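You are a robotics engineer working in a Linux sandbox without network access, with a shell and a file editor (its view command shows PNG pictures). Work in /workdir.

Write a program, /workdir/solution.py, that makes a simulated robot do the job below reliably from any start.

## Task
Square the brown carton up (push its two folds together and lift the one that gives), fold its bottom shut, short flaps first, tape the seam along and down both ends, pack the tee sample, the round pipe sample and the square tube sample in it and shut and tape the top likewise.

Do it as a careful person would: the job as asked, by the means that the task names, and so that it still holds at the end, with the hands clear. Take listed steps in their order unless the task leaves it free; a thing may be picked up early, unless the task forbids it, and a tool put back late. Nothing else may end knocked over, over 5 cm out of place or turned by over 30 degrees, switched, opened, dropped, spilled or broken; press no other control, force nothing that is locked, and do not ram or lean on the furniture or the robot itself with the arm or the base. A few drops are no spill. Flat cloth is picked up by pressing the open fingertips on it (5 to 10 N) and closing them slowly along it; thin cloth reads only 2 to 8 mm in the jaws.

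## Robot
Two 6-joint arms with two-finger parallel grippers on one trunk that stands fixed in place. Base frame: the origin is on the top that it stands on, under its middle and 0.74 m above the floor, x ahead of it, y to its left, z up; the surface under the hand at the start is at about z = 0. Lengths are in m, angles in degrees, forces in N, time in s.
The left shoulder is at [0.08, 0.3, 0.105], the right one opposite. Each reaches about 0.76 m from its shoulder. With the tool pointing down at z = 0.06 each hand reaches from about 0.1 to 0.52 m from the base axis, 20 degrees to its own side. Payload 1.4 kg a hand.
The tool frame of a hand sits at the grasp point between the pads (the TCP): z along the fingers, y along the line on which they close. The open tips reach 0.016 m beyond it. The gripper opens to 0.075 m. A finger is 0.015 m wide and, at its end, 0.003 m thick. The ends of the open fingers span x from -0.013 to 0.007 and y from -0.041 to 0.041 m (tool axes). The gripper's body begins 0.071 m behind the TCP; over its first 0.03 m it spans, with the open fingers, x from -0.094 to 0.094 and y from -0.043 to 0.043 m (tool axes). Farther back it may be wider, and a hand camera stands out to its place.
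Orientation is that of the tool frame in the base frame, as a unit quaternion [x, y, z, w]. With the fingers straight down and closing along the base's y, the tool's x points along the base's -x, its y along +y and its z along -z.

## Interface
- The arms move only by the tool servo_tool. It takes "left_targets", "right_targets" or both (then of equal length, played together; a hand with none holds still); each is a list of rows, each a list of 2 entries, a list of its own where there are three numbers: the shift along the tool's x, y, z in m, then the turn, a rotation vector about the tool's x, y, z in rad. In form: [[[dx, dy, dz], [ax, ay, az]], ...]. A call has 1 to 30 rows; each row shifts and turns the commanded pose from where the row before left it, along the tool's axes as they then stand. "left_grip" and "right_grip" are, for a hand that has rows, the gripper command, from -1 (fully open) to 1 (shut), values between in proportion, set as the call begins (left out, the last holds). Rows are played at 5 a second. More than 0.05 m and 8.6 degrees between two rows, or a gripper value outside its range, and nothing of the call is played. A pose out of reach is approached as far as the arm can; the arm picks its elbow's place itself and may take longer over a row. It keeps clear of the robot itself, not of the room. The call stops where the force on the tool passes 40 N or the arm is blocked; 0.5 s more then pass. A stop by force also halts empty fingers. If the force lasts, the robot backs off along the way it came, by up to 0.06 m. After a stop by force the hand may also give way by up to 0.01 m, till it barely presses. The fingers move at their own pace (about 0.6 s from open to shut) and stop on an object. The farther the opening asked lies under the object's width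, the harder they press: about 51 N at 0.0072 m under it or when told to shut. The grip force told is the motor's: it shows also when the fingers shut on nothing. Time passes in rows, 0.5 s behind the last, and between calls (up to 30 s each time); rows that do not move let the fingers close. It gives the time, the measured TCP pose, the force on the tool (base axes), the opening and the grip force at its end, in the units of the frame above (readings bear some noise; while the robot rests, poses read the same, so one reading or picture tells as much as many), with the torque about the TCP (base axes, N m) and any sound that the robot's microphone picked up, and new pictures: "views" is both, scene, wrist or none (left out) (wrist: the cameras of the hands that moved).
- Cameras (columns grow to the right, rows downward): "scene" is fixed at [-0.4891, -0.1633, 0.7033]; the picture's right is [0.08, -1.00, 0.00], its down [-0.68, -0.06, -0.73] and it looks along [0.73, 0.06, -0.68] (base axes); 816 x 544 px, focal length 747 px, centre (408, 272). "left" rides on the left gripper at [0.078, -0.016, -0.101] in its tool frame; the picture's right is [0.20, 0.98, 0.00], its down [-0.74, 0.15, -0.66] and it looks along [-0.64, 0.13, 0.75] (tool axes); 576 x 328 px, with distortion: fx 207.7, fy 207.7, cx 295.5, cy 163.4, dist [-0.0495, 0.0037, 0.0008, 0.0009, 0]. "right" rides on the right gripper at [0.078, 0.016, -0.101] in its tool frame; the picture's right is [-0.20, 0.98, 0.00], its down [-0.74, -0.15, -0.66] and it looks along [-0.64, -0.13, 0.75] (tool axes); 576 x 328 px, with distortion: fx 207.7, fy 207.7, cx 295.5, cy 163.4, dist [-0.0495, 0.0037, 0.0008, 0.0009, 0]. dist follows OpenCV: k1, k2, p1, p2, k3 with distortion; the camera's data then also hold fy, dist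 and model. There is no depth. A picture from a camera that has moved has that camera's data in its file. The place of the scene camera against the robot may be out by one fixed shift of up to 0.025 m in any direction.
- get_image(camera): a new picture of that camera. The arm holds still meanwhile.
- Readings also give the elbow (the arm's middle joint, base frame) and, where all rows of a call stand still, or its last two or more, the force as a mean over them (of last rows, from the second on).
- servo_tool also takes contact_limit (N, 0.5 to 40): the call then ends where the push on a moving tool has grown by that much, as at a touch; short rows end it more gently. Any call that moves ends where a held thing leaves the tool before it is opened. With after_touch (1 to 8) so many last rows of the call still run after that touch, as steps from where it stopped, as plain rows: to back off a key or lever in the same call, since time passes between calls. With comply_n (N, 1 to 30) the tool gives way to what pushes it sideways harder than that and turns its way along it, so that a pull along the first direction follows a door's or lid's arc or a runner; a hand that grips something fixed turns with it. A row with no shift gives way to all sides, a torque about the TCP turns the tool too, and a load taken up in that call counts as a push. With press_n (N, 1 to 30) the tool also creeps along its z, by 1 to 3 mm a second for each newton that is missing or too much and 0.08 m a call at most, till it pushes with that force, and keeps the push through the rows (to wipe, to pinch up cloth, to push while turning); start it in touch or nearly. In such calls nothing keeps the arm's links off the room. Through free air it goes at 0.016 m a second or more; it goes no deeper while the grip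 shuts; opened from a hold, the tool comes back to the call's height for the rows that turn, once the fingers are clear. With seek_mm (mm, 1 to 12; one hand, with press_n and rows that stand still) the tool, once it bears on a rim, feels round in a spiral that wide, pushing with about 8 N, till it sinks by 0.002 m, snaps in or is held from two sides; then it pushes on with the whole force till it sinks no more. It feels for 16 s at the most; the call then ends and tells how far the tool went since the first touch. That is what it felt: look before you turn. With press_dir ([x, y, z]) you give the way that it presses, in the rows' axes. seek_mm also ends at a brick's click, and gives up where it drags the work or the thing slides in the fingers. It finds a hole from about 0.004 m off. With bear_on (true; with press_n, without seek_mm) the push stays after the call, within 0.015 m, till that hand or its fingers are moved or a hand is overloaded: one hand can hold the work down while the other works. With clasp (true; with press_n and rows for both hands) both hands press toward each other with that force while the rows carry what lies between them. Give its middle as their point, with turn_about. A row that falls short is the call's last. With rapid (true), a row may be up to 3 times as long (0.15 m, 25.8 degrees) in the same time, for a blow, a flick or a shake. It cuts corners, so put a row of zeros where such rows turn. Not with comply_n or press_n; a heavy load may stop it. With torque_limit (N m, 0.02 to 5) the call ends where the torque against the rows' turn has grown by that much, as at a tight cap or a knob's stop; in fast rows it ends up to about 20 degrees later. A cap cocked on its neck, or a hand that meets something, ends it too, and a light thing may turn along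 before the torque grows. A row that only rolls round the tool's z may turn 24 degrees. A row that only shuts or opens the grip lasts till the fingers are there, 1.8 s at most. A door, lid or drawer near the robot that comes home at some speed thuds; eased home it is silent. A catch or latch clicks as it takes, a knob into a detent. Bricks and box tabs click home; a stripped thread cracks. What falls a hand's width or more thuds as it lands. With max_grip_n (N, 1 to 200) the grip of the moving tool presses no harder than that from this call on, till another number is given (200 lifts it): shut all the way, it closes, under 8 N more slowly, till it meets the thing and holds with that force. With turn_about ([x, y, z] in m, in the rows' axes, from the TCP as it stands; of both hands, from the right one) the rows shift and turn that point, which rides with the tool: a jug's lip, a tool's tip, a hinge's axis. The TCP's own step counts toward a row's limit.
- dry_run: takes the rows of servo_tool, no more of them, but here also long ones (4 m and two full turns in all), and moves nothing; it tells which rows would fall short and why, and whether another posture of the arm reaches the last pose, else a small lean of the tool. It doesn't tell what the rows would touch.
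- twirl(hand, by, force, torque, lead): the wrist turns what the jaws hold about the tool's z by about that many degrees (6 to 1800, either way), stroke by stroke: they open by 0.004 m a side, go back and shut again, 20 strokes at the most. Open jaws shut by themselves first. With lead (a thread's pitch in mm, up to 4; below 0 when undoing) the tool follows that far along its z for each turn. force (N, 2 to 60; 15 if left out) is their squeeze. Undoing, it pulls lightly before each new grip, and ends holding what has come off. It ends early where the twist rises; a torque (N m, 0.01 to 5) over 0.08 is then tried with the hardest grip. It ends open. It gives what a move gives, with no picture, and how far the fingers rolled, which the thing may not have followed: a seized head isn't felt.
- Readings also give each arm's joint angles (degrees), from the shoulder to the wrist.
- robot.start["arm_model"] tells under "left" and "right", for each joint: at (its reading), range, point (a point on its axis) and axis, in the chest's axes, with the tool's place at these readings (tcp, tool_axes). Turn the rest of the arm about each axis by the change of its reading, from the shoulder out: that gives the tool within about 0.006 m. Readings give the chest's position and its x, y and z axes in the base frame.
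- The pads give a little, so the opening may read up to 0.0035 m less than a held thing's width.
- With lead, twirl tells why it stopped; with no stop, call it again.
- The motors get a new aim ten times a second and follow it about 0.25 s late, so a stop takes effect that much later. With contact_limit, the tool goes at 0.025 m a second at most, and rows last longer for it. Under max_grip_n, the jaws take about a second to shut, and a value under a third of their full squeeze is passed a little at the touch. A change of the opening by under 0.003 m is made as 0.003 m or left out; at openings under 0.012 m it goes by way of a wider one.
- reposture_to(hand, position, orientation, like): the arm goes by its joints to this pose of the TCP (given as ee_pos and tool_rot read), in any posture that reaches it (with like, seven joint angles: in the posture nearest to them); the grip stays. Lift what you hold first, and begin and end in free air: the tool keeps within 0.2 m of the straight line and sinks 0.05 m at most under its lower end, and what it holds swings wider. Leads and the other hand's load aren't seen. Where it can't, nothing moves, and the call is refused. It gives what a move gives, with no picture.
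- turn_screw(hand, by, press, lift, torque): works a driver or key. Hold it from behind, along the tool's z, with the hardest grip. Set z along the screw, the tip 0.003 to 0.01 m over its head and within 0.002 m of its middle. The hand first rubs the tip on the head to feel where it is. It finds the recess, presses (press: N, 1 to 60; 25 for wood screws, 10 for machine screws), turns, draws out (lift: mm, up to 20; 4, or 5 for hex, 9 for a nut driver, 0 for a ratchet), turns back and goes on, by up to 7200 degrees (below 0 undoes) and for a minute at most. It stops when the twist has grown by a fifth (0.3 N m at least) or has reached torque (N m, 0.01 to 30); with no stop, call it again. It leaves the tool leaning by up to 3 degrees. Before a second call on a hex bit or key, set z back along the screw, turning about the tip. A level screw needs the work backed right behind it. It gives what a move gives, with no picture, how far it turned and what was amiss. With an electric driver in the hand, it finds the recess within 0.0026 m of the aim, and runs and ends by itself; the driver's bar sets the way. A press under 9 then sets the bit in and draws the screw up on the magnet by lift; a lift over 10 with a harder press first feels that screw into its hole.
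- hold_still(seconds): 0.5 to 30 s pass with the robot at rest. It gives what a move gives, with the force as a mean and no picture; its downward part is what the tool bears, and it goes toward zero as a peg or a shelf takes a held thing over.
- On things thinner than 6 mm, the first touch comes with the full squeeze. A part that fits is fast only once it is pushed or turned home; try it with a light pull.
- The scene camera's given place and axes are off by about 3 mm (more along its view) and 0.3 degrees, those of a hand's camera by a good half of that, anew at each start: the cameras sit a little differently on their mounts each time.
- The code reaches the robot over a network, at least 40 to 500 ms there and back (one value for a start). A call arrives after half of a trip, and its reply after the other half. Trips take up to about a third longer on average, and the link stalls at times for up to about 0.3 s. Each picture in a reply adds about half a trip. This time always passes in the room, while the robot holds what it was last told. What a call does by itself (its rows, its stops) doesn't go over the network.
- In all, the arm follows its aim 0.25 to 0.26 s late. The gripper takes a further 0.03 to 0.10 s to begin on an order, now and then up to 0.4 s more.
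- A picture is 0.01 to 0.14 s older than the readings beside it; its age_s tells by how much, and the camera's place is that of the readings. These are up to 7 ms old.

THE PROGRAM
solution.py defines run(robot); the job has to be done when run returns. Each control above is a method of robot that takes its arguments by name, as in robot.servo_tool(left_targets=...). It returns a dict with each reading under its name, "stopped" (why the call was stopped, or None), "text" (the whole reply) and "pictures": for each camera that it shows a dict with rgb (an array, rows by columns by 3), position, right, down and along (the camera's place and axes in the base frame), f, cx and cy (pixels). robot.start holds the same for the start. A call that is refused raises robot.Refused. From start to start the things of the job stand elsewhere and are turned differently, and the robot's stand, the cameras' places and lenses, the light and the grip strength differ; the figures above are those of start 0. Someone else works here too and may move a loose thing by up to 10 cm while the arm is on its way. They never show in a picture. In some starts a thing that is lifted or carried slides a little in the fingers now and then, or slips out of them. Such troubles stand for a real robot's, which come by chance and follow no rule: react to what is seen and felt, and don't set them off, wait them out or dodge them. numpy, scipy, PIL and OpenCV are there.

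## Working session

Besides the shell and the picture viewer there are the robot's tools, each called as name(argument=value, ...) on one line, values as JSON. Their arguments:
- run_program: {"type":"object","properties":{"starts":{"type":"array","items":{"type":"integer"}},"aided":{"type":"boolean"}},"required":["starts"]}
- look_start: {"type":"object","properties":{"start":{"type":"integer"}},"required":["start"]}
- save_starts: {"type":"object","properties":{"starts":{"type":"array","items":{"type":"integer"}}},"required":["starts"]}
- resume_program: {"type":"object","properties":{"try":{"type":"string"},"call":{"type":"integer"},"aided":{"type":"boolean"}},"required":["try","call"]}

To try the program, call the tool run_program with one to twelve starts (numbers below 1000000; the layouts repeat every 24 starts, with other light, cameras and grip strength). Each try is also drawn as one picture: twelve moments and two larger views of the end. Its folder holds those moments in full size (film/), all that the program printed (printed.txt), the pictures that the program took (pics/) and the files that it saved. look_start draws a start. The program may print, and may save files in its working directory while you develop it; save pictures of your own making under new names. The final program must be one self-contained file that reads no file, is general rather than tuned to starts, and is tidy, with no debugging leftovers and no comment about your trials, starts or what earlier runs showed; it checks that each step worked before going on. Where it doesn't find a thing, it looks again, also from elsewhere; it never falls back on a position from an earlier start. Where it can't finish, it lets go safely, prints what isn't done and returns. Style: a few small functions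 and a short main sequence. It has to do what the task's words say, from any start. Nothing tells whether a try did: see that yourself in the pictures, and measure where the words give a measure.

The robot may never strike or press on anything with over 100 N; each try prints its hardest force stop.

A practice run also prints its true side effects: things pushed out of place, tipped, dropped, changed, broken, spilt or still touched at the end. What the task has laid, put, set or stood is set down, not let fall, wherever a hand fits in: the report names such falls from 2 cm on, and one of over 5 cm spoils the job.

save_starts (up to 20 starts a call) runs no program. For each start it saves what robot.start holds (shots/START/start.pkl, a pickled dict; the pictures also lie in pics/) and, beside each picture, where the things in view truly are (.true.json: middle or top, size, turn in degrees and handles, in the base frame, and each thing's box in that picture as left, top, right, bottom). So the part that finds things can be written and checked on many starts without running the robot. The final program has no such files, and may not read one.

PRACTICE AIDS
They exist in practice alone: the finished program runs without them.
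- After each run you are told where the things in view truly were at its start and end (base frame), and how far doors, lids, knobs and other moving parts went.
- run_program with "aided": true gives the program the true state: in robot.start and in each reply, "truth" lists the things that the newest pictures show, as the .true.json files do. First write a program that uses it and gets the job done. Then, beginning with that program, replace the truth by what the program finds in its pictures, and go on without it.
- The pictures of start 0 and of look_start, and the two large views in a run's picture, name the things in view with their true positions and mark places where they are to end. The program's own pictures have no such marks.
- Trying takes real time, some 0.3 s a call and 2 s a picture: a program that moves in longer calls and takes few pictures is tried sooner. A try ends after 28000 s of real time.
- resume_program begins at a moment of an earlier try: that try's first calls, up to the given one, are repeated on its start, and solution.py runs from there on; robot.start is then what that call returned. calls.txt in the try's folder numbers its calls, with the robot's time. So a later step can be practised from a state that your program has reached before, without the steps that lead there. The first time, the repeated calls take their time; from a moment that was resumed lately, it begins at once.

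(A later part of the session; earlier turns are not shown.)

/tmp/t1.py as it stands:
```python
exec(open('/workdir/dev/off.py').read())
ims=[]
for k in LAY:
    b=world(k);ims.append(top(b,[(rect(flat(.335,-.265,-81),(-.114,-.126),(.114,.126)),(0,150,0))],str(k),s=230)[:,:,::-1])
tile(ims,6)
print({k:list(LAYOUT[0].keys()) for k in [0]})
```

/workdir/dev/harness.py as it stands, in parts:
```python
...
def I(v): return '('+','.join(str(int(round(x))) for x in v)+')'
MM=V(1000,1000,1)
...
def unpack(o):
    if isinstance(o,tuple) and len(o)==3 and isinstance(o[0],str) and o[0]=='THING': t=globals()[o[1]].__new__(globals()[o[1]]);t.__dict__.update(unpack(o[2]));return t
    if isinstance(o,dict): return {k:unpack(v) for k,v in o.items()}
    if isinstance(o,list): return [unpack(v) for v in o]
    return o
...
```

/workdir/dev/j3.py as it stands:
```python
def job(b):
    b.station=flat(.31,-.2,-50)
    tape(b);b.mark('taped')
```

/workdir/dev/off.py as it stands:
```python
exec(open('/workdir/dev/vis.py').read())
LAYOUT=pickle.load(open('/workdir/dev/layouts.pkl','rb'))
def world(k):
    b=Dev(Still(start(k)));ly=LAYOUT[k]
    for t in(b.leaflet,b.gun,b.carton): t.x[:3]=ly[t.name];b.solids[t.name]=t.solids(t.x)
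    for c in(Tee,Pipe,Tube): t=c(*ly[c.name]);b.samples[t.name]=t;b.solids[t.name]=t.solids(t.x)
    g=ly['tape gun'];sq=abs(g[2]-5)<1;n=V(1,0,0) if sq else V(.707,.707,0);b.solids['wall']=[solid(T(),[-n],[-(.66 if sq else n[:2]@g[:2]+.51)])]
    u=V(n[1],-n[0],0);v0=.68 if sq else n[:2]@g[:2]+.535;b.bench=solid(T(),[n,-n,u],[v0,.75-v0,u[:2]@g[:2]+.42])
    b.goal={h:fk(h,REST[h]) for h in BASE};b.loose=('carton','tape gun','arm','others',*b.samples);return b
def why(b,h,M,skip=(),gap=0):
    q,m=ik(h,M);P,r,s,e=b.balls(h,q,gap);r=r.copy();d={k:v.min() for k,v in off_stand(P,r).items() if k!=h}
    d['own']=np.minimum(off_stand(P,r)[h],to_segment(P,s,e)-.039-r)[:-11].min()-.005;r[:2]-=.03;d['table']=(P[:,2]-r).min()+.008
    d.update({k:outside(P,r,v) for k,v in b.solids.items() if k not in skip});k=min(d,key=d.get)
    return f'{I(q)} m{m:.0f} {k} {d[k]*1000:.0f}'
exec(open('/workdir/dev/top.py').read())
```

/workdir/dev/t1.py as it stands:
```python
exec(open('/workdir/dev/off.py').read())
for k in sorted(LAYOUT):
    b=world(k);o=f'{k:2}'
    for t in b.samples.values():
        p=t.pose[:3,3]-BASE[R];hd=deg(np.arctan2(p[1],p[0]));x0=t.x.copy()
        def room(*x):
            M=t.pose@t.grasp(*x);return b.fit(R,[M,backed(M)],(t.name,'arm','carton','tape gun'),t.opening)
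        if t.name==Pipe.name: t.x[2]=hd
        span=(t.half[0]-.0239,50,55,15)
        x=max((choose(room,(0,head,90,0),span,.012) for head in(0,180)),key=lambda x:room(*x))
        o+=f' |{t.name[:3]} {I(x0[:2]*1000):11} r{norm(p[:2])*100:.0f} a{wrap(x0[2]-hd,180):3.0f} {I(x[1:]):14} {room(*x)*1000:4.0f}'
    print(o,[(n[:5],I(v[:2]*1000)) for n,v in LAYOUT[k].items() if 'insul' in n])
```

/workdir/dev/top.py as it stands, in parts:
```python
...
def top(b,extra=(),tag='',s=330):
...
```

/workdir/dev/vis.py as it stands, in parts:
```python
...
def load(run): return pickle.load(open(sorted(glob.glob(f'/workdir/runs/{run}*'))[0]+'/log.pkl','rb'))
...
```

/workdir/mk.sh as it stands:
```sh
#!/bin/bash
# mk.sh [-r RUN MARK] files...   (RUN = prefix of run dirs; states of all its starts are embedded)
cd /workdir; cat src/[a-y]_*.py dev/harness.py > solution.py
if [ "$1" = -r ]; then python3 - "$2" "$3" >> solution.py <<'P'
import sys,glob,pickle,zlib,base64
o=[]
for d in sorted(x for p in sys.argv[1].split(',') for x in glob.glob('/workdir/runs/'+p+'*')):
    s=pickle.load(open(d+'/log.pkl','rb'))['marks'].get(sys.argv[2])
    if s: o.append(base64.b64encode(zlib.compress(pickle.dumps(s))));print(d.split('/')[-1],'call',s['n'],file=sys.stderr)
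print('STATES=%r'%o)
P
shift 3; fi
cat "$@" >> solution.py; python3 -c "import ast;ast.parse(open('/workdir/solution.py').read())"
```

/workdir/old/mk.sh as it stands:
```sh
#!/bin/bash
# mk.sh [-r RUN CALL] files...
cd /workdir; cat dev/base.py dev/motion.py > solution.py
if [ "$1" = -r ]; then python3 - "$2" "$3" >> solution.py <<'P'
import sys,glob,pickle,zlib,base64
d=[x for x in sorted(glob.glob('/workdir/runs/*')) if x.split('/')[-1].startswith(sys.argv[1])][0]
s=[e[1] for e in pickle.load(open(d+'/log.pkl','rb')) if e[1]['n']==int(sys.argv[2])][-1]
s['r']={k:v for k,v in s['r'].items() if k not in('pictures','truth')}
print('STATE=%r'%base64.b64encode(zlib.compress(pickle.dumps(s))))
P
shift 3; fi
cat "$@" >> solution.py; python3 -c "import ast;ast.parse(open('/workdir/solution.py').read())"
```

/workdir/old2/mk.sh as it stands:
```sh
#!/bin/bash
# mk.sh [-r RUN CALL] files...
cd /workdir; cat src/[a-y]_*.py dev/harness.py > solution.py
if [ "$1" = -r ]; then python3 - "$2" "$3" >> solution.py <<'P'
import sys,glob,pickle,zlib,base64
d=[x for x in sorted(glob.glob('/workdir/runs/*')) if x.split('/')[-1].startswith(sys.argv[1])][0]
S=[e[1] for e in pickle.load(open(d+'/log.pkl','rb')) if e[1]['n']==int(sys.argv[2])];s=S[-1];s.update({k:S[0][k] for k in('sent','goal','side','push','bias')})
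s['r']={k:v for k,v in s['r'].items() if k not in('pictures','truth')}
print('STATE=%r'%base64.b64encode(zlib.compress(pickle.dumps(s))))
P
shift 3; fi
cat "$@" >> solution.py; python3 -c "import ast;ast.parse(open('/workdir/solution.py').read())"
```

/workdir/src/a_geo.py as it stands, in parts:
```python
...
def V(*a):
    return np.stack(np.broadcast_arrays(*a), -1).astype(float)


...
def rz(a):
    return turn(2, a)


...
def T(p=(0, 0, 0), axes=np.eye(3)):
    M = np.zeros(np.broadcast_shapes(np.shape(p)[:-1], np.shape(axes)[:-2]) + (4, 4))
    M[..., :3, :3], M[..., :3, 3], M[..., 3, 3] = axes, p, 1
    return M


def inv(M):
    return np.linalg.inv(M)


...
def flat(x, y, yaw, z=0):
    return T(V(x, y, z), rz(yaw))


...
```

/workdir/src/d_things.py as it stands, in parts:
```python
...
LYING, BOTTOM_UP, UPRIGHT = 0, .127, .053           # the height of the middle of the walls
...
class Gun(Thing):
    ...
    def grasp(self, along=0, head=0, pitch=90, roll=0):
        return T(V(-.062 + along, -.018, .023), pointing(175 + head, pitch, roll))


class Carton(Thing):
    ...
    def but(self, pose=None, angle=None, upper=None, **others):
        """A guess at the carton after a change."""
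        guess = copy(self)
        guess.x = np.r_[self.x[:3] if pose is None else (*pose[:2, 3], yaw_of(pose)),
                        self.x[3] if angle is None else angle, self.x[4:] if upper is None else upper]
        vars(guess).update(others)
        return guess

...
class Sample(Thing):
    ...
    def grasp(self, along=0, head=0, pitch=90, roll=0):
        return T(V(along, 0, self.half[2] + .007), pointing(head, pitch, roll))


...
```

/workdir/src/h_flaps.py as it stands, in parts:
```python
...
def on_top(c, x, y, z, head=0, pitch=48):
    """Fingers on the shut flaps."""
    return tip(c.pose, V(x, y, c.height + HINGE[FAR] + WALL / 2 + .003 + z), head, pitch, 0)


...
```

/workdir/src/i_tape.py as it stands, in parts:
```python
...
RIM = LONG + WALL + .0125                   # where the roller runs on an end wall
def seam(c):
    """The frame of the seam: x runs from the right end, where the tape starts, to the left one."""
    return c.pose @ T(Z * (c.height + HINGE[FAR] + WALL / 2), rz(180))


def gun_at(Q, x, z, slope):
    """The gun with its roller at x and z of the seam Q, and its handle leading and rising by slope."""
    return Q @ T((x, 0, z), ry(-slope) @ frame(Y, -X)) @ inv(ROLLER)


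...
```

```bash
cd /workdir; cat dev/vis.py dev/top.py dev/show.py dev/p.sh dev/hist.py dev/gz.py; python3 dev/t1.py
```

```text
exec(open('/workdir/dev/lib.py').read())
exec(open('/workdir/dev/harness.py').read())
class Still:
    def __init__(s,r): s.start=r
def load(run): return pickle.load(open(sorted(glob.glob(f'/workdir/runs/{run}*'))[0]+'/log.pkl','rb'))
def revive(snap,fix=None):
    b=Dev(Still(snap['r']),dict(snap));b._seen=snap['seen']
    if fix is not None: b.fix=fix
    return b
def review(e,fix=None,tints=None):
    n,name,p,snap=e;b=revive(snap,fix)
    if tints: b.tints=tints
    v=Job.view(b,name,dict(p,rgb=cv2.imdecode(p['rgb'],1)));v.n=n;return v
PAL=np.uint8([(200,100,0),(60,120,170),(0,160,255),(0,0,255),(0,255,0),(220,220,220)])
def draw(v,things,zoom=1,crop=False):
    im=np.uint8(255*np.clip(v.rgb[:,:,::-1]/255,0,1)**.8).copy();im[v.robot<9]=im[v.robot<9]*.7
    im=cv2.resize(im,None,fx=zoom,fy=zoom,interpolation=cv2.INTER_CUBIC)
    for t in things:
        keep,mine,uv,out=outline(v,t.shapes,t.poses(t.x))
        if len(keep):
            off,ok=borders(v,uv,out,mine,4)
            for p,o,k in zip(uv,off,ok): cv2.circle(im,tuple(np.int32(((p+.5)*zoom-.5)*8)),10,(0,255,0) if k and abs(o)<2 else (0,0,255),-1,16,3)
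    if crop: t=things[0];c=v.pixels(marks(t.shapes,t.poses(t.x)).mean(0))*zoom;im=cv2.getRectSubPix(im,crop,(int(c[0]),int(c[1])))
    cv2.putText(im,f'{v.n}{v.name[0]}',(3,16),0,.6,(0,255,255),2);return im
# top(b,extra) -> picture from above of a world; extra = list of (points Nx3, colour)
def top(b,extra=(),tag='',s=330):
    im=np.full((int(1.25*s),int(1.3*s),3),255,np.uint8);px=lambda P:np.int32(np.c_[(.4-np.asarray(P)[:,1])*s,(1.05-np.asarray(P)[:,0])*s])
    G=grid(np.arange(-.2,1.05,.004),np.arange(-.9,.4,.004),[0]);on=(G@b.bench[0].T<b.bench[1]).all(1)
    for p in px(G[on]): cv2.circle(im,tuple(map(int,p)),1,(215,225,245),-1)
    def hull(P,c,w=-1):
        h=cv2.convexHull(px(P));cv2.fillConvexPoly(im,h,c) if w<0 else cv2.polylines(im,[h],True,c,w)
    for t,c in [(b.leaflet,(150,150,150)),(b.carton,(210,170,110)),(b.gun,(220,50,50))]+[(t,(60,60,60)) for t in b.samples.values()]:
        for sh,M in zip(t.shapes,t.poses(t.x)): hull(xf(M,sh.points),c)
    for k,(a,z,r) in stand().items():
        if k!='pole': cv2.circle(im,tuple(map(int,px([a])[0])),int(r*s),(0,0,0),2)
    for P,c in extra: hull(P,c,1)
    cv2.putText(im,tag,(4,16),0,.5,(0,0,0),1);return im
def rect(M,lo,hi): return xf(M,grid(*zip(lo[:2],hi[:2]),[0]))
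# show.py RUN THING call,call,.. : fit the thing in those views and draw it
exec(open('/workdir/dev/off.py').read())
lg=load(sys.argv[1]);ns=eval(sys.argv[3]+',');es=[e for e in lg['views'] if e[0] in ns];b=revive(es[-1][3]);vs=[review(e,b.fix) for e in es]
t=getattr(b,sys.argv[2],None) or [s for k,s in b.samples.items() if sys.argv[2] in k][0]
if len(sys.argv)>4: exec(sys.argv[4])
share,x,fix,_=seek(b,t,vs,(.13,.13,30),.02);print(share,x,t.x);t.x=x
for v in vs: v.pose=v.camera(fix)
ims=[cv2.resize(draw(v,[t],1),(576,328)) if v.name!='scene' else draw(v,[t],2,(576,328)) for v in vs]
while len(ims)%3: ims.append(ims[0]*0)
cv2.imwrite('/workdir/viz/a.png',np.vstack([np.hstack(ims[i:i+3]) for i in range(0,len(ims),3)]))
#!/bin/bash
# p.sh RUN [grep] : compact print
/workdir/dev/pr.sh "$@" | sed -E 's/ a\([-0-9,]+\)//g; s/ g0 / /g; s/ T[-0-9?\/]+ / /; s/ p\([-0-9,]+\)//g; s/-0\b/0/g' | uniq | cut -c1-200
# hist.py RUN a b [lr] : state per call, tips in the true carton frame
exec(open('/workdir/dev/vis.py').read())
lg=load(sys.argv[1])['log'];a,z=int(sys.argv[2]),int(sys.argv[3]);hs=[h for h in BASE if h[0] in (sys.argv[4] if len(sys.argv)>4 else 'lr')];last=None
for e in lg:
    if a<=e['n']<=z:
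        b=Dev(Still(e['r']));b.fix=e['fix'];BASE.update({h:BUILT[h]+b.fix[SLOT[h]+6:][:3] for h in BASE});b._seen=e['seen'];M=cpose(b) if b._seen else None
        if M is not None and M[2,1]<-.7: M=M@T(axes=rx(90))
        elif M is not None and M[2,1]>.7: M=M@T(axes=rx(-90))
        o=''.join(f" |{h[0]} {'t'+I(xf(inv(M)@b.pose(h),END)*1000) if M is not None else I(b.pose(h)[:3,3]*1000)} e{I((np.eye(3) if M is None else M[:3,:3].T)@(b.pose(h)-e['goal'][h])[:3,3]*1000)} F{I((np.eye(3) if M is None else M[:3,:3].T)@b.force(h))} g{b.gap(h)*1000:.0f}" for h in hs)
        s=carton_state(b).replace('T1/-0/?/0','')
        k=(e['r']['time'])
        if k!=last: print(e['n'],o,s)
        last=k
exec(open('/workdir/dev/off.py').read())
lg=load(sys.argv[1]);a,z=int(sys.argv[2]),int(sys.argv[3]);last=0
for e in lg['log']:
    if a<=e['n']<=z and e['r']['time']!=last:
        last=e['r']['time'];t=[v for k,v in e['seen'].items() if sys.argv[4] in k]
        print(e['n'],I(V(*e['r']['right_ee_pos'])*1000),'goal',I(e['goal'][R][:3,3]*1000),round(e['r']['right_finger_gap']*1000),t and (I(V(*t[0]['centre'])*1000),t[0].get('yaw')))
 0 |tee (693,-204)  r64 a 23 (171,47,1)       14 |rou (582,-170)  r54 a 33 (230,126,-12)    12 |squ (753,-380)  r70 a 47 (-49,36,13)       9 [('insul', '(697,-477)')]
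 1 |tee (486,-305)  r43 a-53 (-8,95,1)        13 |rou (355,-142)  r33 a-67 (0,90,0)         24 |squ (765,-460)  r72 a 87 (-50,145,-12)   -56 []
 2 |tee (682,-295)  r62 a 40 (-8,47,-1)       12 |rou (562,-283)  r50 a-65 (1,75,0)         13 |squ (789,-232)  r73 a 53 (161,145,-15)   -50 [('insul', '(732,-513)')]
 3 |tee (602,-254)  r54 a-45 (192,64,-2)      12 |rou (634,-385)  r58 a 32 (1,60,-1)        15 |squ (807,-350)  r75 a-37 (6,145,15)      -59 [('insul', '(697,-477)')]
 4 |tee (677,-174)  r63 a-38 (216,50,-1)      12 |rou (319,-120)  r32 a-19 (0,90,0)         22 |squ (663,-305)  r60 a-29 (6,54,1)         12 [('insul', '(697,-477)')]
 5 |tee (629,-254)  r57 a-48 (201,60,0)       13 |rou (605,-156)  r56 a-59 (-2,64,6)         5 |squ (684,-361)  r63 a-52 (210,48,-2)      13 [('insul', '(697,-477)')]
 6 |tee (618,-309)  r56 a 48 (-11,60,0)       15 |rou (369,-138)  r35 a 31 (0,90,0)         20 |squ (687,-201)  r63 a-14 (186,50,0)       13 [('insul', '(697,-477)')]
 7 |tee (787,-224)  r73 a-36 (1,145,15)      -49 |rou (704,-380)  r65 a-34 (-4,46,-1)       14 |squ (536,-214)  r48 a 67 (179,96,0)       13 [('insul', '(697,-477)')]
 8 |tee (752,-203)  r70 a  1 (188,37,-10)     10 |rou (579,-183)  r53 a 80 (-14,69,3)       13 |squ (622,-396)  r57 a 76 (-18,120,-6)     13 [('insul', '(697,-477)')]
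 9 |tee (608,-193)  r56 a-51 (202,62,-1)      14 |rou (685,-99)   r66 a 30 (17,44,2)        -8 |squ (608,-382)  r55 a-57 (13,59,0)        13 [('insul', '(697,-548)')]
10 |tee (463,-565)  r48 a-16 (182,79,-1)      13 |rou (307,-202)  r27 a-37 (0,90,0)         15 |squ (308,-670)  r45 a-22 (2,84,0)         12 [('insul', '(305,-780)')]
11 |tee (324,-660)  r45 a 73 (180,90,0)       15 |rou (287,-393)  r25 a-41 (0,90,0)         21 |squ (521,-652)  r58 a-23 (184,59,0)       14 [('insul', '(305,-780)')]
12 |tee (763,-298)  r70 a-85 (46,145,15)     -38 |rou (749,-124)  r71 a 63 (5,35,-15)      -33 |squ (680,-454)  r64 a 84 (135,39,0)       13 []
13 |tee (566,-312)  r51 a-28 (149,101,4)      12 |rou (582,-552)  r58 a-85 (2,60,-1)        12 |squ (754,-436)  r71 a 50 (-44,35,-4)       3 []
14 |tee (768,-279)  r71 a -5 (186,35,9)        9 |rou (668,-213)  r61 a-58 (230,131,-15)    12 |squ (721,-408)  r67 a 85 (-50,35,-13)      3 []
15 |tee (760,-236)  r70 a-73 (47,129,15)     -58 |rou (609,-534)  r60 a-40 (130,124,14)     13 |squ (749,-355)  r69 a -4 (7,39,0)         13 []
16 |tee (648,-331)  r59 a-66 (34,54,-2)       13 |rou (385,-269)  r33 a 32 (0,90,0)         35 |squ (789,-465)  r75 a-87 (230,145,-3)    -96 []
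17 |tee (764,-163)  r72 a 50 (-46,35,-15)    -23 |rou (401,-194)  r36 a-53 (0,90,0)         27 |squ (627,-312)  r57 a 59 (-15,56,-2)      12 []
18 |tee (685,-220)  r63 a 52 (162,45,0)       12 |rou (556,-192)  r51 a 23 (-24,73,0)       12 |squ (817,-386)  r76 a -4 (33,145,-15)    -65 [('insul', '(697,-477)')]
19 |tee (660,-415)  r61 a 61 (170,131,-14)    12 |rou (717,-244)  r66 a 25 (-2,43,-1)       13 |squ (590,-347)  r53 a-66 (186,108,3)      16 []
20 |tee (622,-245)  r56 a-71 (14,119,6)       14 |rou (739,-400)  r69 a-21 (-5,36,5)        12 |squ (814,-338)  r75 a-88 (50,145,-9)    -111 [('insul', '(697,-477)')]
22 |tee (478,-554)  r49 a-65 (1,98,-1)        13 |rou (296,-379)  r25 a-16 (0,90,0)         46 |squ (408,-726)  r55 a-83 (21,115,1)       13 []
23 |tee (812,-411)  r76 a 59 (146,145,-15)   -73 |rou (549,-226)  r49 a-29 (-2,77,0)        14 |squ (594,-350)  r54 a-71 (198,61,1)       16 [('insul', '(697,-548)')]
```

View /workdir/start0/pics/000_scene.png

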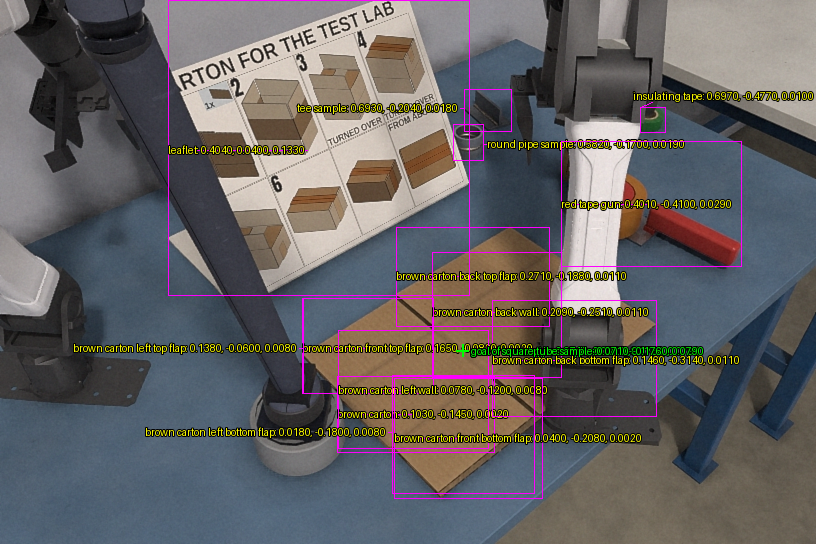

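```bash
cd /workdir && cat > dev/t2.py <<'E'
exec(open('/workdir/dev/off.py').read())
ims=[]
for k in sorted(LAYOUT):
    b=world(k);ex=[(V(*v[:2],0)+rz(np.arange(0,360,30))[:,:,0]*.025,(0,160,0)) for n,v in LAYOUT[k].items() if 'insul' in n]
    ims.append(top(b,ex,str(k),260)[20:-30,20:])
    print(k,*[n[:4]+I(V(*v)*MM) for n,v in LAYOUT[k].items() if n in('leaflet','tape gun','carton')],end=' | ')
ims.append(ims[0]*0)
cv2.imwrite('/workdir/viz/a.png',np.vstack([np.hstack(ims[i:i+6]) for i in range(0,24,6)])[:,:,::-1])
E
python3 dev/t2.py; ls runs | tail -3; python3 - <<'E'
import pickle,glob
for r in ('083',):
    l=pickle.load(open(glob.glob(f'/workdir/runs/{r}*')[0]+'/log.pkl','rb'));print({k:(v['n'],v['r']['time']) for k,v in l['marks'].items()})
E
```

```text
0 tape(401,-410,50) leaf(404,40,-44) cart(103,-145,-45) | 1 tape(471,-551,50) leaf(499,-42,-54) cart(96,-172,-45) | 2 tape(436,-445,50) leaf(356,50,-33) cart(127,-162,-49) | 3 tape(401,-410,50) leaf(404,44,-45) cart(103,-145,-45) | 4 tape(401,-410,50) leaf(403,41,-44) cart(103,-145,-45) | 5 tape(401,-410,50) leaf(406,42,-45) cart(103,-145,-45) | 6 tape(401,-410,50) leaf(396,66,-40) cart(122,-180,-42) | 7 tape(401,-410,50) leaf(404,41,-44) cart(103,-145,-45) | 8 tape(401,-410,50) leaf(404,41,-44) cart(103,-145,-45) | 9 tape(401,-480,50) leaf(422,34,-35) cart(134,-158,-67) | 10 tape(144,-523,5) leaf(473,-237,-94) cart(205,-9,-107) | 11 tape(144,-523,5) leaf(479,-259,-97) cart(167,-27,-120) | 12 tape(471,-480,50) leaf(466,17,-43) cart(188,-141,-72) | 13 leaf(392,36,-32) tape(401,-480,50) cart(146,-148,-34) | 14 tape(471,-480,50) leaf(440,-40,-61) cart(102,-175,-43) | 15 tape(471,-480,50) leaf(512,-60,-39) cart(169,-181,-45) | 16 leaf(406,-22,-41) tape(471,-551,50) cart(157,-186,-67) | 17 tape(471,-480,50) leaf(475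,77,-49) cart(202,-160,-69) | 18 tape(401,-410,50) leaf(404,43,-45) cart(103,-145,-45) | 19 tape(401,-480,50) leaf(356,-46,-47) cart(99,-160,-46) | 20 tape(401,-410,50) leaf(358,43,-30) cart(109,-138,-43) | 22 leaf(480,-94,-106) tape(144,-523,5) cart(169,-23,-86) | 23 tape(401,-480,50) leaf(330,8,-58) cart(144,-195,-52) | 082_start12
083_start12
084_start12
{'upright': (663, 990.4), 'end': (663, 990.4)}
```

View /workdir/viz/a.png

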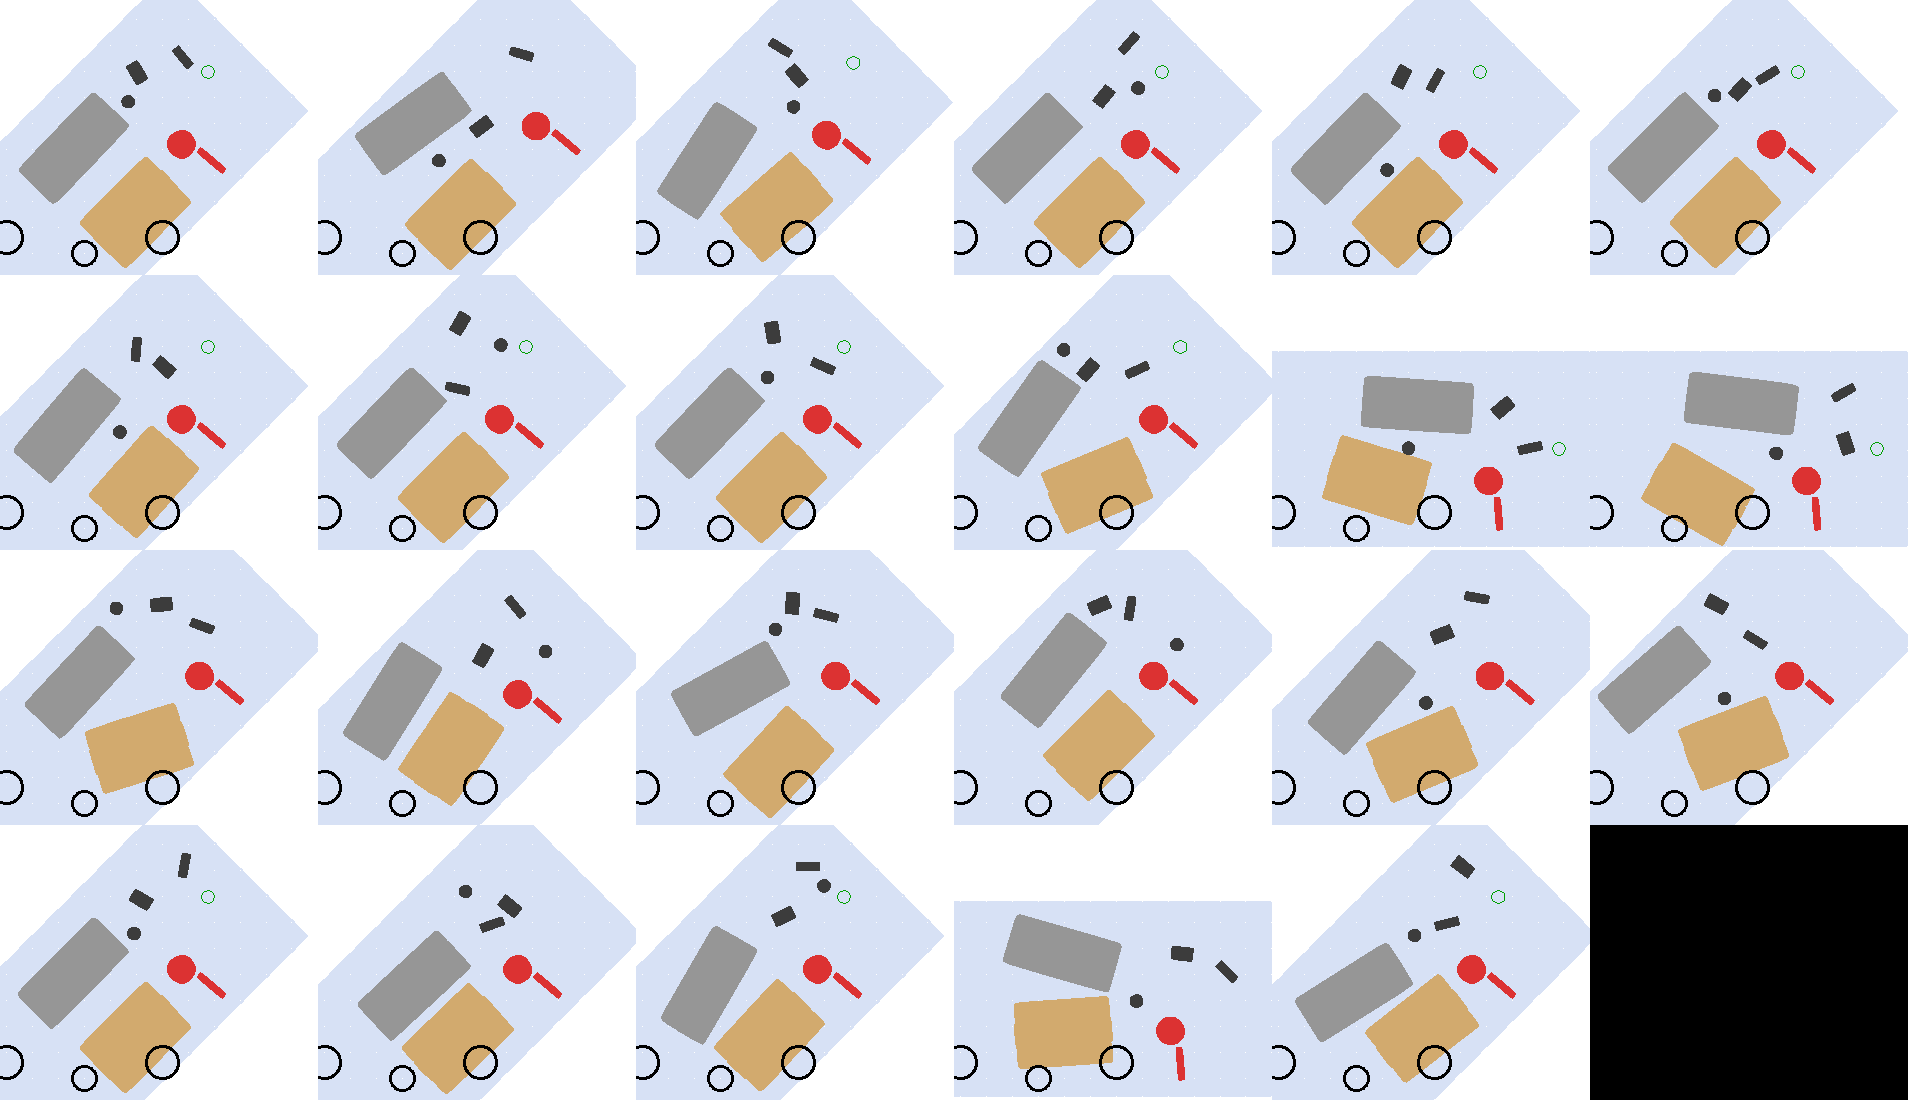

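```bash
cd /workdir
./mk.sh dev/j3.py; cat dev/lib.py | head -30; cat > dev/t3.py <<'E'
exec(open('/workdir/dev/off.py').read())
b=world(12);b.solids={};hold=inv(b.gun.grasp(0,0,80))
lg=load('083');st=lg['marks']['end'];print(unpack(st)['carton'].x)
for H in(BOTTOM_UP,UPRIGHT):
  for S in [flat(.31,-.2,-50)@T((.017,.005,0),rz(-3)),flat(.31,-.2,-50)@T((.017,.03,0),rz(-3)),flat(.31,-.2,-50)@T((.0,.03,0),rz(-3)),flat(.31,-.2,-50)@T((.017,.05,0),rz(-3)),flat(.31,-.2,-50)@T((.017,.03,0),rz(-9)),flat(.31,-.2,-50)@T((.0,.03,0),rz(3))]:
    c=b.carton.but(S,90,height=H);Q=seam(c);print(H,I(c.x[:3]*MM))
    o=''
    for a in((-.16,-.06,93),(-RIM,-.06,93),(0,.0125,66),(RIM,-.06,38),(RIM,-.06,66)):
        o+=' | '+why(b,R,gun_at(Q,*a)@inv(hold),gap=.02)
    print('  R',o)
    print('  L',*[why(b,L,M)+' |' for M in(on_top(c,-.045,0,.07,0,36),on_top(c,-.04,0,0,0,45),on_top(c,-.035,.06,.03,-48,40),on_top(c,-.035,.06,0,-48,40))])
E
python3 dev/t3.py
```

```text
import sys,json,os,glob,pickle,time
for f in sorted(glob.glob('/workdir/src/[a-y]_*.py')): exec(open(f).read())
np.set_printoptions(precision=4,suppress=True,linewidth=200)
def I(v): return '('+','.join(str(int(round(x))) for x in v)+')'
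def start(s): return pickle.load(open(f'/workdir/shots/{s}/start.pkl','rb'))
def things(s,c): return {t['name']:t for t in json.load(open(f'/workdir/shots/{s}/pics/000_{c}.true.json'))['things']}
def truth(s): return {**things(s,'scene'),**things(s,'left'),**things(s,'right')}
def loadpic(path):
    p={k:(np.array(v) if isinstance(v,list) else v) for k,v in json.load(open(path[:-4]+'.json')).items()}
    p['rgb']=cv2.imread(path)[:,:,::-1].copy();return p
def tile(ims,n,path='/workdir/viz/a.png',scale=1):
    h=max(i.shape[0] for i in ims);w=max(i.shape[1] for i in ims)
    ims=[cv2.copyMakeBorder(i,0,h-i.shape[0],0,w-i.shape[1],0) for i in ims]
    while len(ims)%n: ims.append(ims[0]*0)
    o=np.vstack([np.hstack(ims[i:i+n]) for i in range(0,len(ims),n)])
    if scale!=1:o=cv2.resize(o,None,fx=scale,fy=scale,interpolation=cv2.INTER_AREA if scale<1 else cv2.INTER_CUBIC)
    cv2.imwrite(path,o)
LAY=[s for s in range(24) if s!=21]
def campose(p): return T(p['position'],Rotation.from_matrix(np.stack([p['right'],p['down'],p['along']],1)).as_matrix())
def proj(pic,K,P):
    P=xf(inv(K),P);x=P[...,0]/P[...,2];y=P[...,1]/P[...,2]
    if 'dist' in pic:
        k1,k2,p1,p2,k3=pic['dist'];r=x*x+y*y;f=1+k1*r+k2*r*r+k3*r**3
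        x,y=x*f+2*p1*x*y+p2*(r+2*x*x),y*f+p1*(r+2*y*y)+2*p2*x*y
    return np.stack([pic['f']*x+pic['cx'],pic.get('fy',pic['f'])*y+pic['cy']],-1)
[  0.3146  -0.182  -61.4523  87.1217  -0.0979  -0.4484  -0.708   -0.508 ]
0.127 (325,-210,-53)
  R  | (-33,-9,127,-54,-67,28) m21 table 130 | (-30,-17,132,-49,-65,25) m23 table 129 | (31,-53,128,6,-10,-23) m20 table 110 | (101,-22,149,-48,55,-61) m26 pole 32 | (86,-46,145,-22,44,-33) m30 table 115
  L (-66,22,61,44,-11,-8) m43 table 127 | (-66,28,62,45,-9,-9) m43 table 125 | (-47,43,31,71,38,41) m6 table 117 | (-47,37,49,59,38,41) m24 table 120 |
0.127 (344,-194,-53)
  R  | (-28,-8,124,-49,-63,23) m25 table 130 | (-25,-15,130,-45,-60,21) m28 table 129 | (33,-48,127,2,-8,-23) m30 table 113 | (96,-18,146,-47,50,-60) m29 pole 36 | (80,-41,143,-24,38,-32) m32 table 118
  L (-63,20,64,43,-8,-6) m45 table 128 | (-62,26,65,44,-7,-7) m44 table 125 | (-44,47,22,77,40,45) m1 table 114 | (-44,38,45,63,40,45) m20 table 119 |
0.127 (333,-181,-53)
  R  | (-27,-11,127,-47,-62,22) m26 table 130 | (-24,-19,132,-43,-59,20) m29 table 128 | (40,-48,127,2,-1,-24) m30 table 113 | (98,-15,144,-49,52,-60) m31 pole 20 | (84,-38,142,-27,42,-33) m33 pole 118
  L (-64,16,69,42,-9,-6) m46 table 129 | (-63,22,71,42,-7,-7) m46 table 127 | (-44,37,41,69,40,45) m14 table 120 | (-44,33,55,59,40,45) m29 table 122 |
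0.127 (359,-181,-53)
  R  | (-25,-6,123,-46,-60,21) m28 table 130 | (-22,-13,128,-43,-57,19) m31 table 129 | (34,-44,126,-2,-7,-23) m38 table 116 | (92,-15,144,-47,47,-59) m31 pole 42 | (76,-37,142,-26,34,-31) m33 table 120
  L (-60,19,65,42,-6,-4) m46 table 128 | (-60,25,67,43,-5,-5) m45 table 126 | (-42,51,14,83,41,47) m-3 table 111 | (-42,40,42,66,41,47) m15 table 118 |
0.127 (344,-194,-59)
  R  | (-30,-14,129,-45,-59,20) m29 table 129 | (-26,-21,133,-40,-56,18) m32 table 127 | (40,-46,127,0,5,-25) m34 table 115 | (92,-11,141,-50,52,-60) m34 pole 36 | (79,-33,141,-30,43,-33) m34 table 122
  L (-61,19,64,42,-1,-1) m46 table 128 | (-60,26,66,43,-1,-1) m45 table 126 | (-43,53,14,86,43,53) m-19 table 110 | (-43,55,14,83,43,53) m-1 table 108 |
0.127 (333,-181,-47)
  R  | (-25,-5,123,-52,-65,26) m23 table 131 | (-22,-13,129,-48,-63,23) m25 table 129 | (32,-50,128,3,-15,-22) m27 table 112 | (102,-23,149,-46,51,-60) m26 pole 32 | (85,-46,145,-20,37,-31) m30 table 115
  L (-66,17,67,43,-15,-11) m45 table 128 | (-65,23,70,44,-12,-13) m44 table 127 | (-45,29,55,59,36,37) m29 table 124 | (-45,26,65,51,36,37) m37 table 125 |
0.053 (325,-210,-53)
  R  | (-33,-1,138,-73,-67,28) m15 table 131 | (-30,-9,145,-69,-65,25) m19 table 130 | (31,-61,146,-5,-10,-23) m20 table 103 | (101,-7,159,-73,55,-61) m15 pole 15 | (86,-44,161,-40,44,-33) m14 own 109
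  L (-66,18,83,25,-11,-8) m63 table 128 | (-66,26,82,28,-9,-9) m60 table 125 | (-47,34,64,47,38,41) m41 table 122 | (-47,33,71,40,38,41) m48 table 114 |
0.053 (344,-194,-53)
  R  | (-28,-1,136,-68,-63,23) m20 table 131 | (-25,-8,142,-65,-60,21) m23 table 130 | (33,-54,146,-11,-8,-23) m29 table 109 | (96,-4,157,-72,50,-60) m16 pole 14 | (80,-38,159,-43,38,-32) m16 pole 114
  L (-63,16,86,25,-8,-6) m63 table 129 | (-62,25,84,27,-7,-7) m61 table 126 | (-44,35,62,50,40,45) m38 table 121 | (-44,34,69,43,40,45) m45 table 114 |
0.053 (333,-181,-53)
  R  | (-27,-5,140,-67,-62,22) m21 table 131 | (-24,-12,145,-63,-59,20) m25 table 130 | (40,-54,146,-11,-1,-24) m29 table 109 | (98,-1,154,-73,52,-60) m15 pole -2 | (84,-33,158,-47,42,-33) m17 pole 98
  L (-64,13,90,24,-9,-6) m64 table 130 | (-63,21,89,25,-7,-7) m63 table 126 | (-44,30,69,48,40,45) m40 table 124 | (-44,30,76,41,40,45) m47 table 114 |
0.053 (359,-181,-53)
  R  | (-25,0,135,-65,-60,21) m23 table 131 | (-22,-7,140,-62,-57,19) m26 table 130 | (34,-48,145,-16,-7,-23) m30 table 113 | (92,-2,154,-71,47,-59) m17 pole 18 | (76,-32,157,-46,34,-31) m18 pole 117
  L (-60,15,87,24,-6,-4) m64 table 129 | (-60,24,85,26,-5,-5) m62 table 126 | (-42,36,59,53,41,47) m35 table 121 | (-42,36,67,46,41,47) m42 table 114 |
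0.053 (344,-194,-59)
  R  | (-30,-7,141,-64,-59,20) m24 table 130 | (-26,-15,147,-60,-56,18) m28 table 129 | (40,-52,145,-13,5,-25) m30 table 111 | (92,2,150,-73,52,-60) m15 pole 10 | (79,-28,156,-50,43,-33) m19 pole 103
  L (-61,16,86,24,-1,-1) m64 table 129 | (-60,25,84,26,-1,-1) m62 table 126 | (-43,43,48,62,43,53) m23 table 117 | (-43,41,58,54,43,53) m34 table 114 |
0.053 (333,-181,-47)
  R  | (-25,2,135,-71,-65,26) m17 table 131 | (-22,-6,141,-68,-63,23) m20 table 131 | (32,-56,146,-9,-15,-22) m27 table 107 | (102,-8,160,-71,51,-60) m15 pole 11 | (85,-44,161,-39,37,-31) m14 pole 108
  L (-66,14,88,25,-15,-11) m63 table 129 | (-65,22,88,27,-12,-13) m61 table 126 | (-45,25,77,40,36,37) m48 table 126 | (-45,25,84,33,36,37) m52 table 114 |
```

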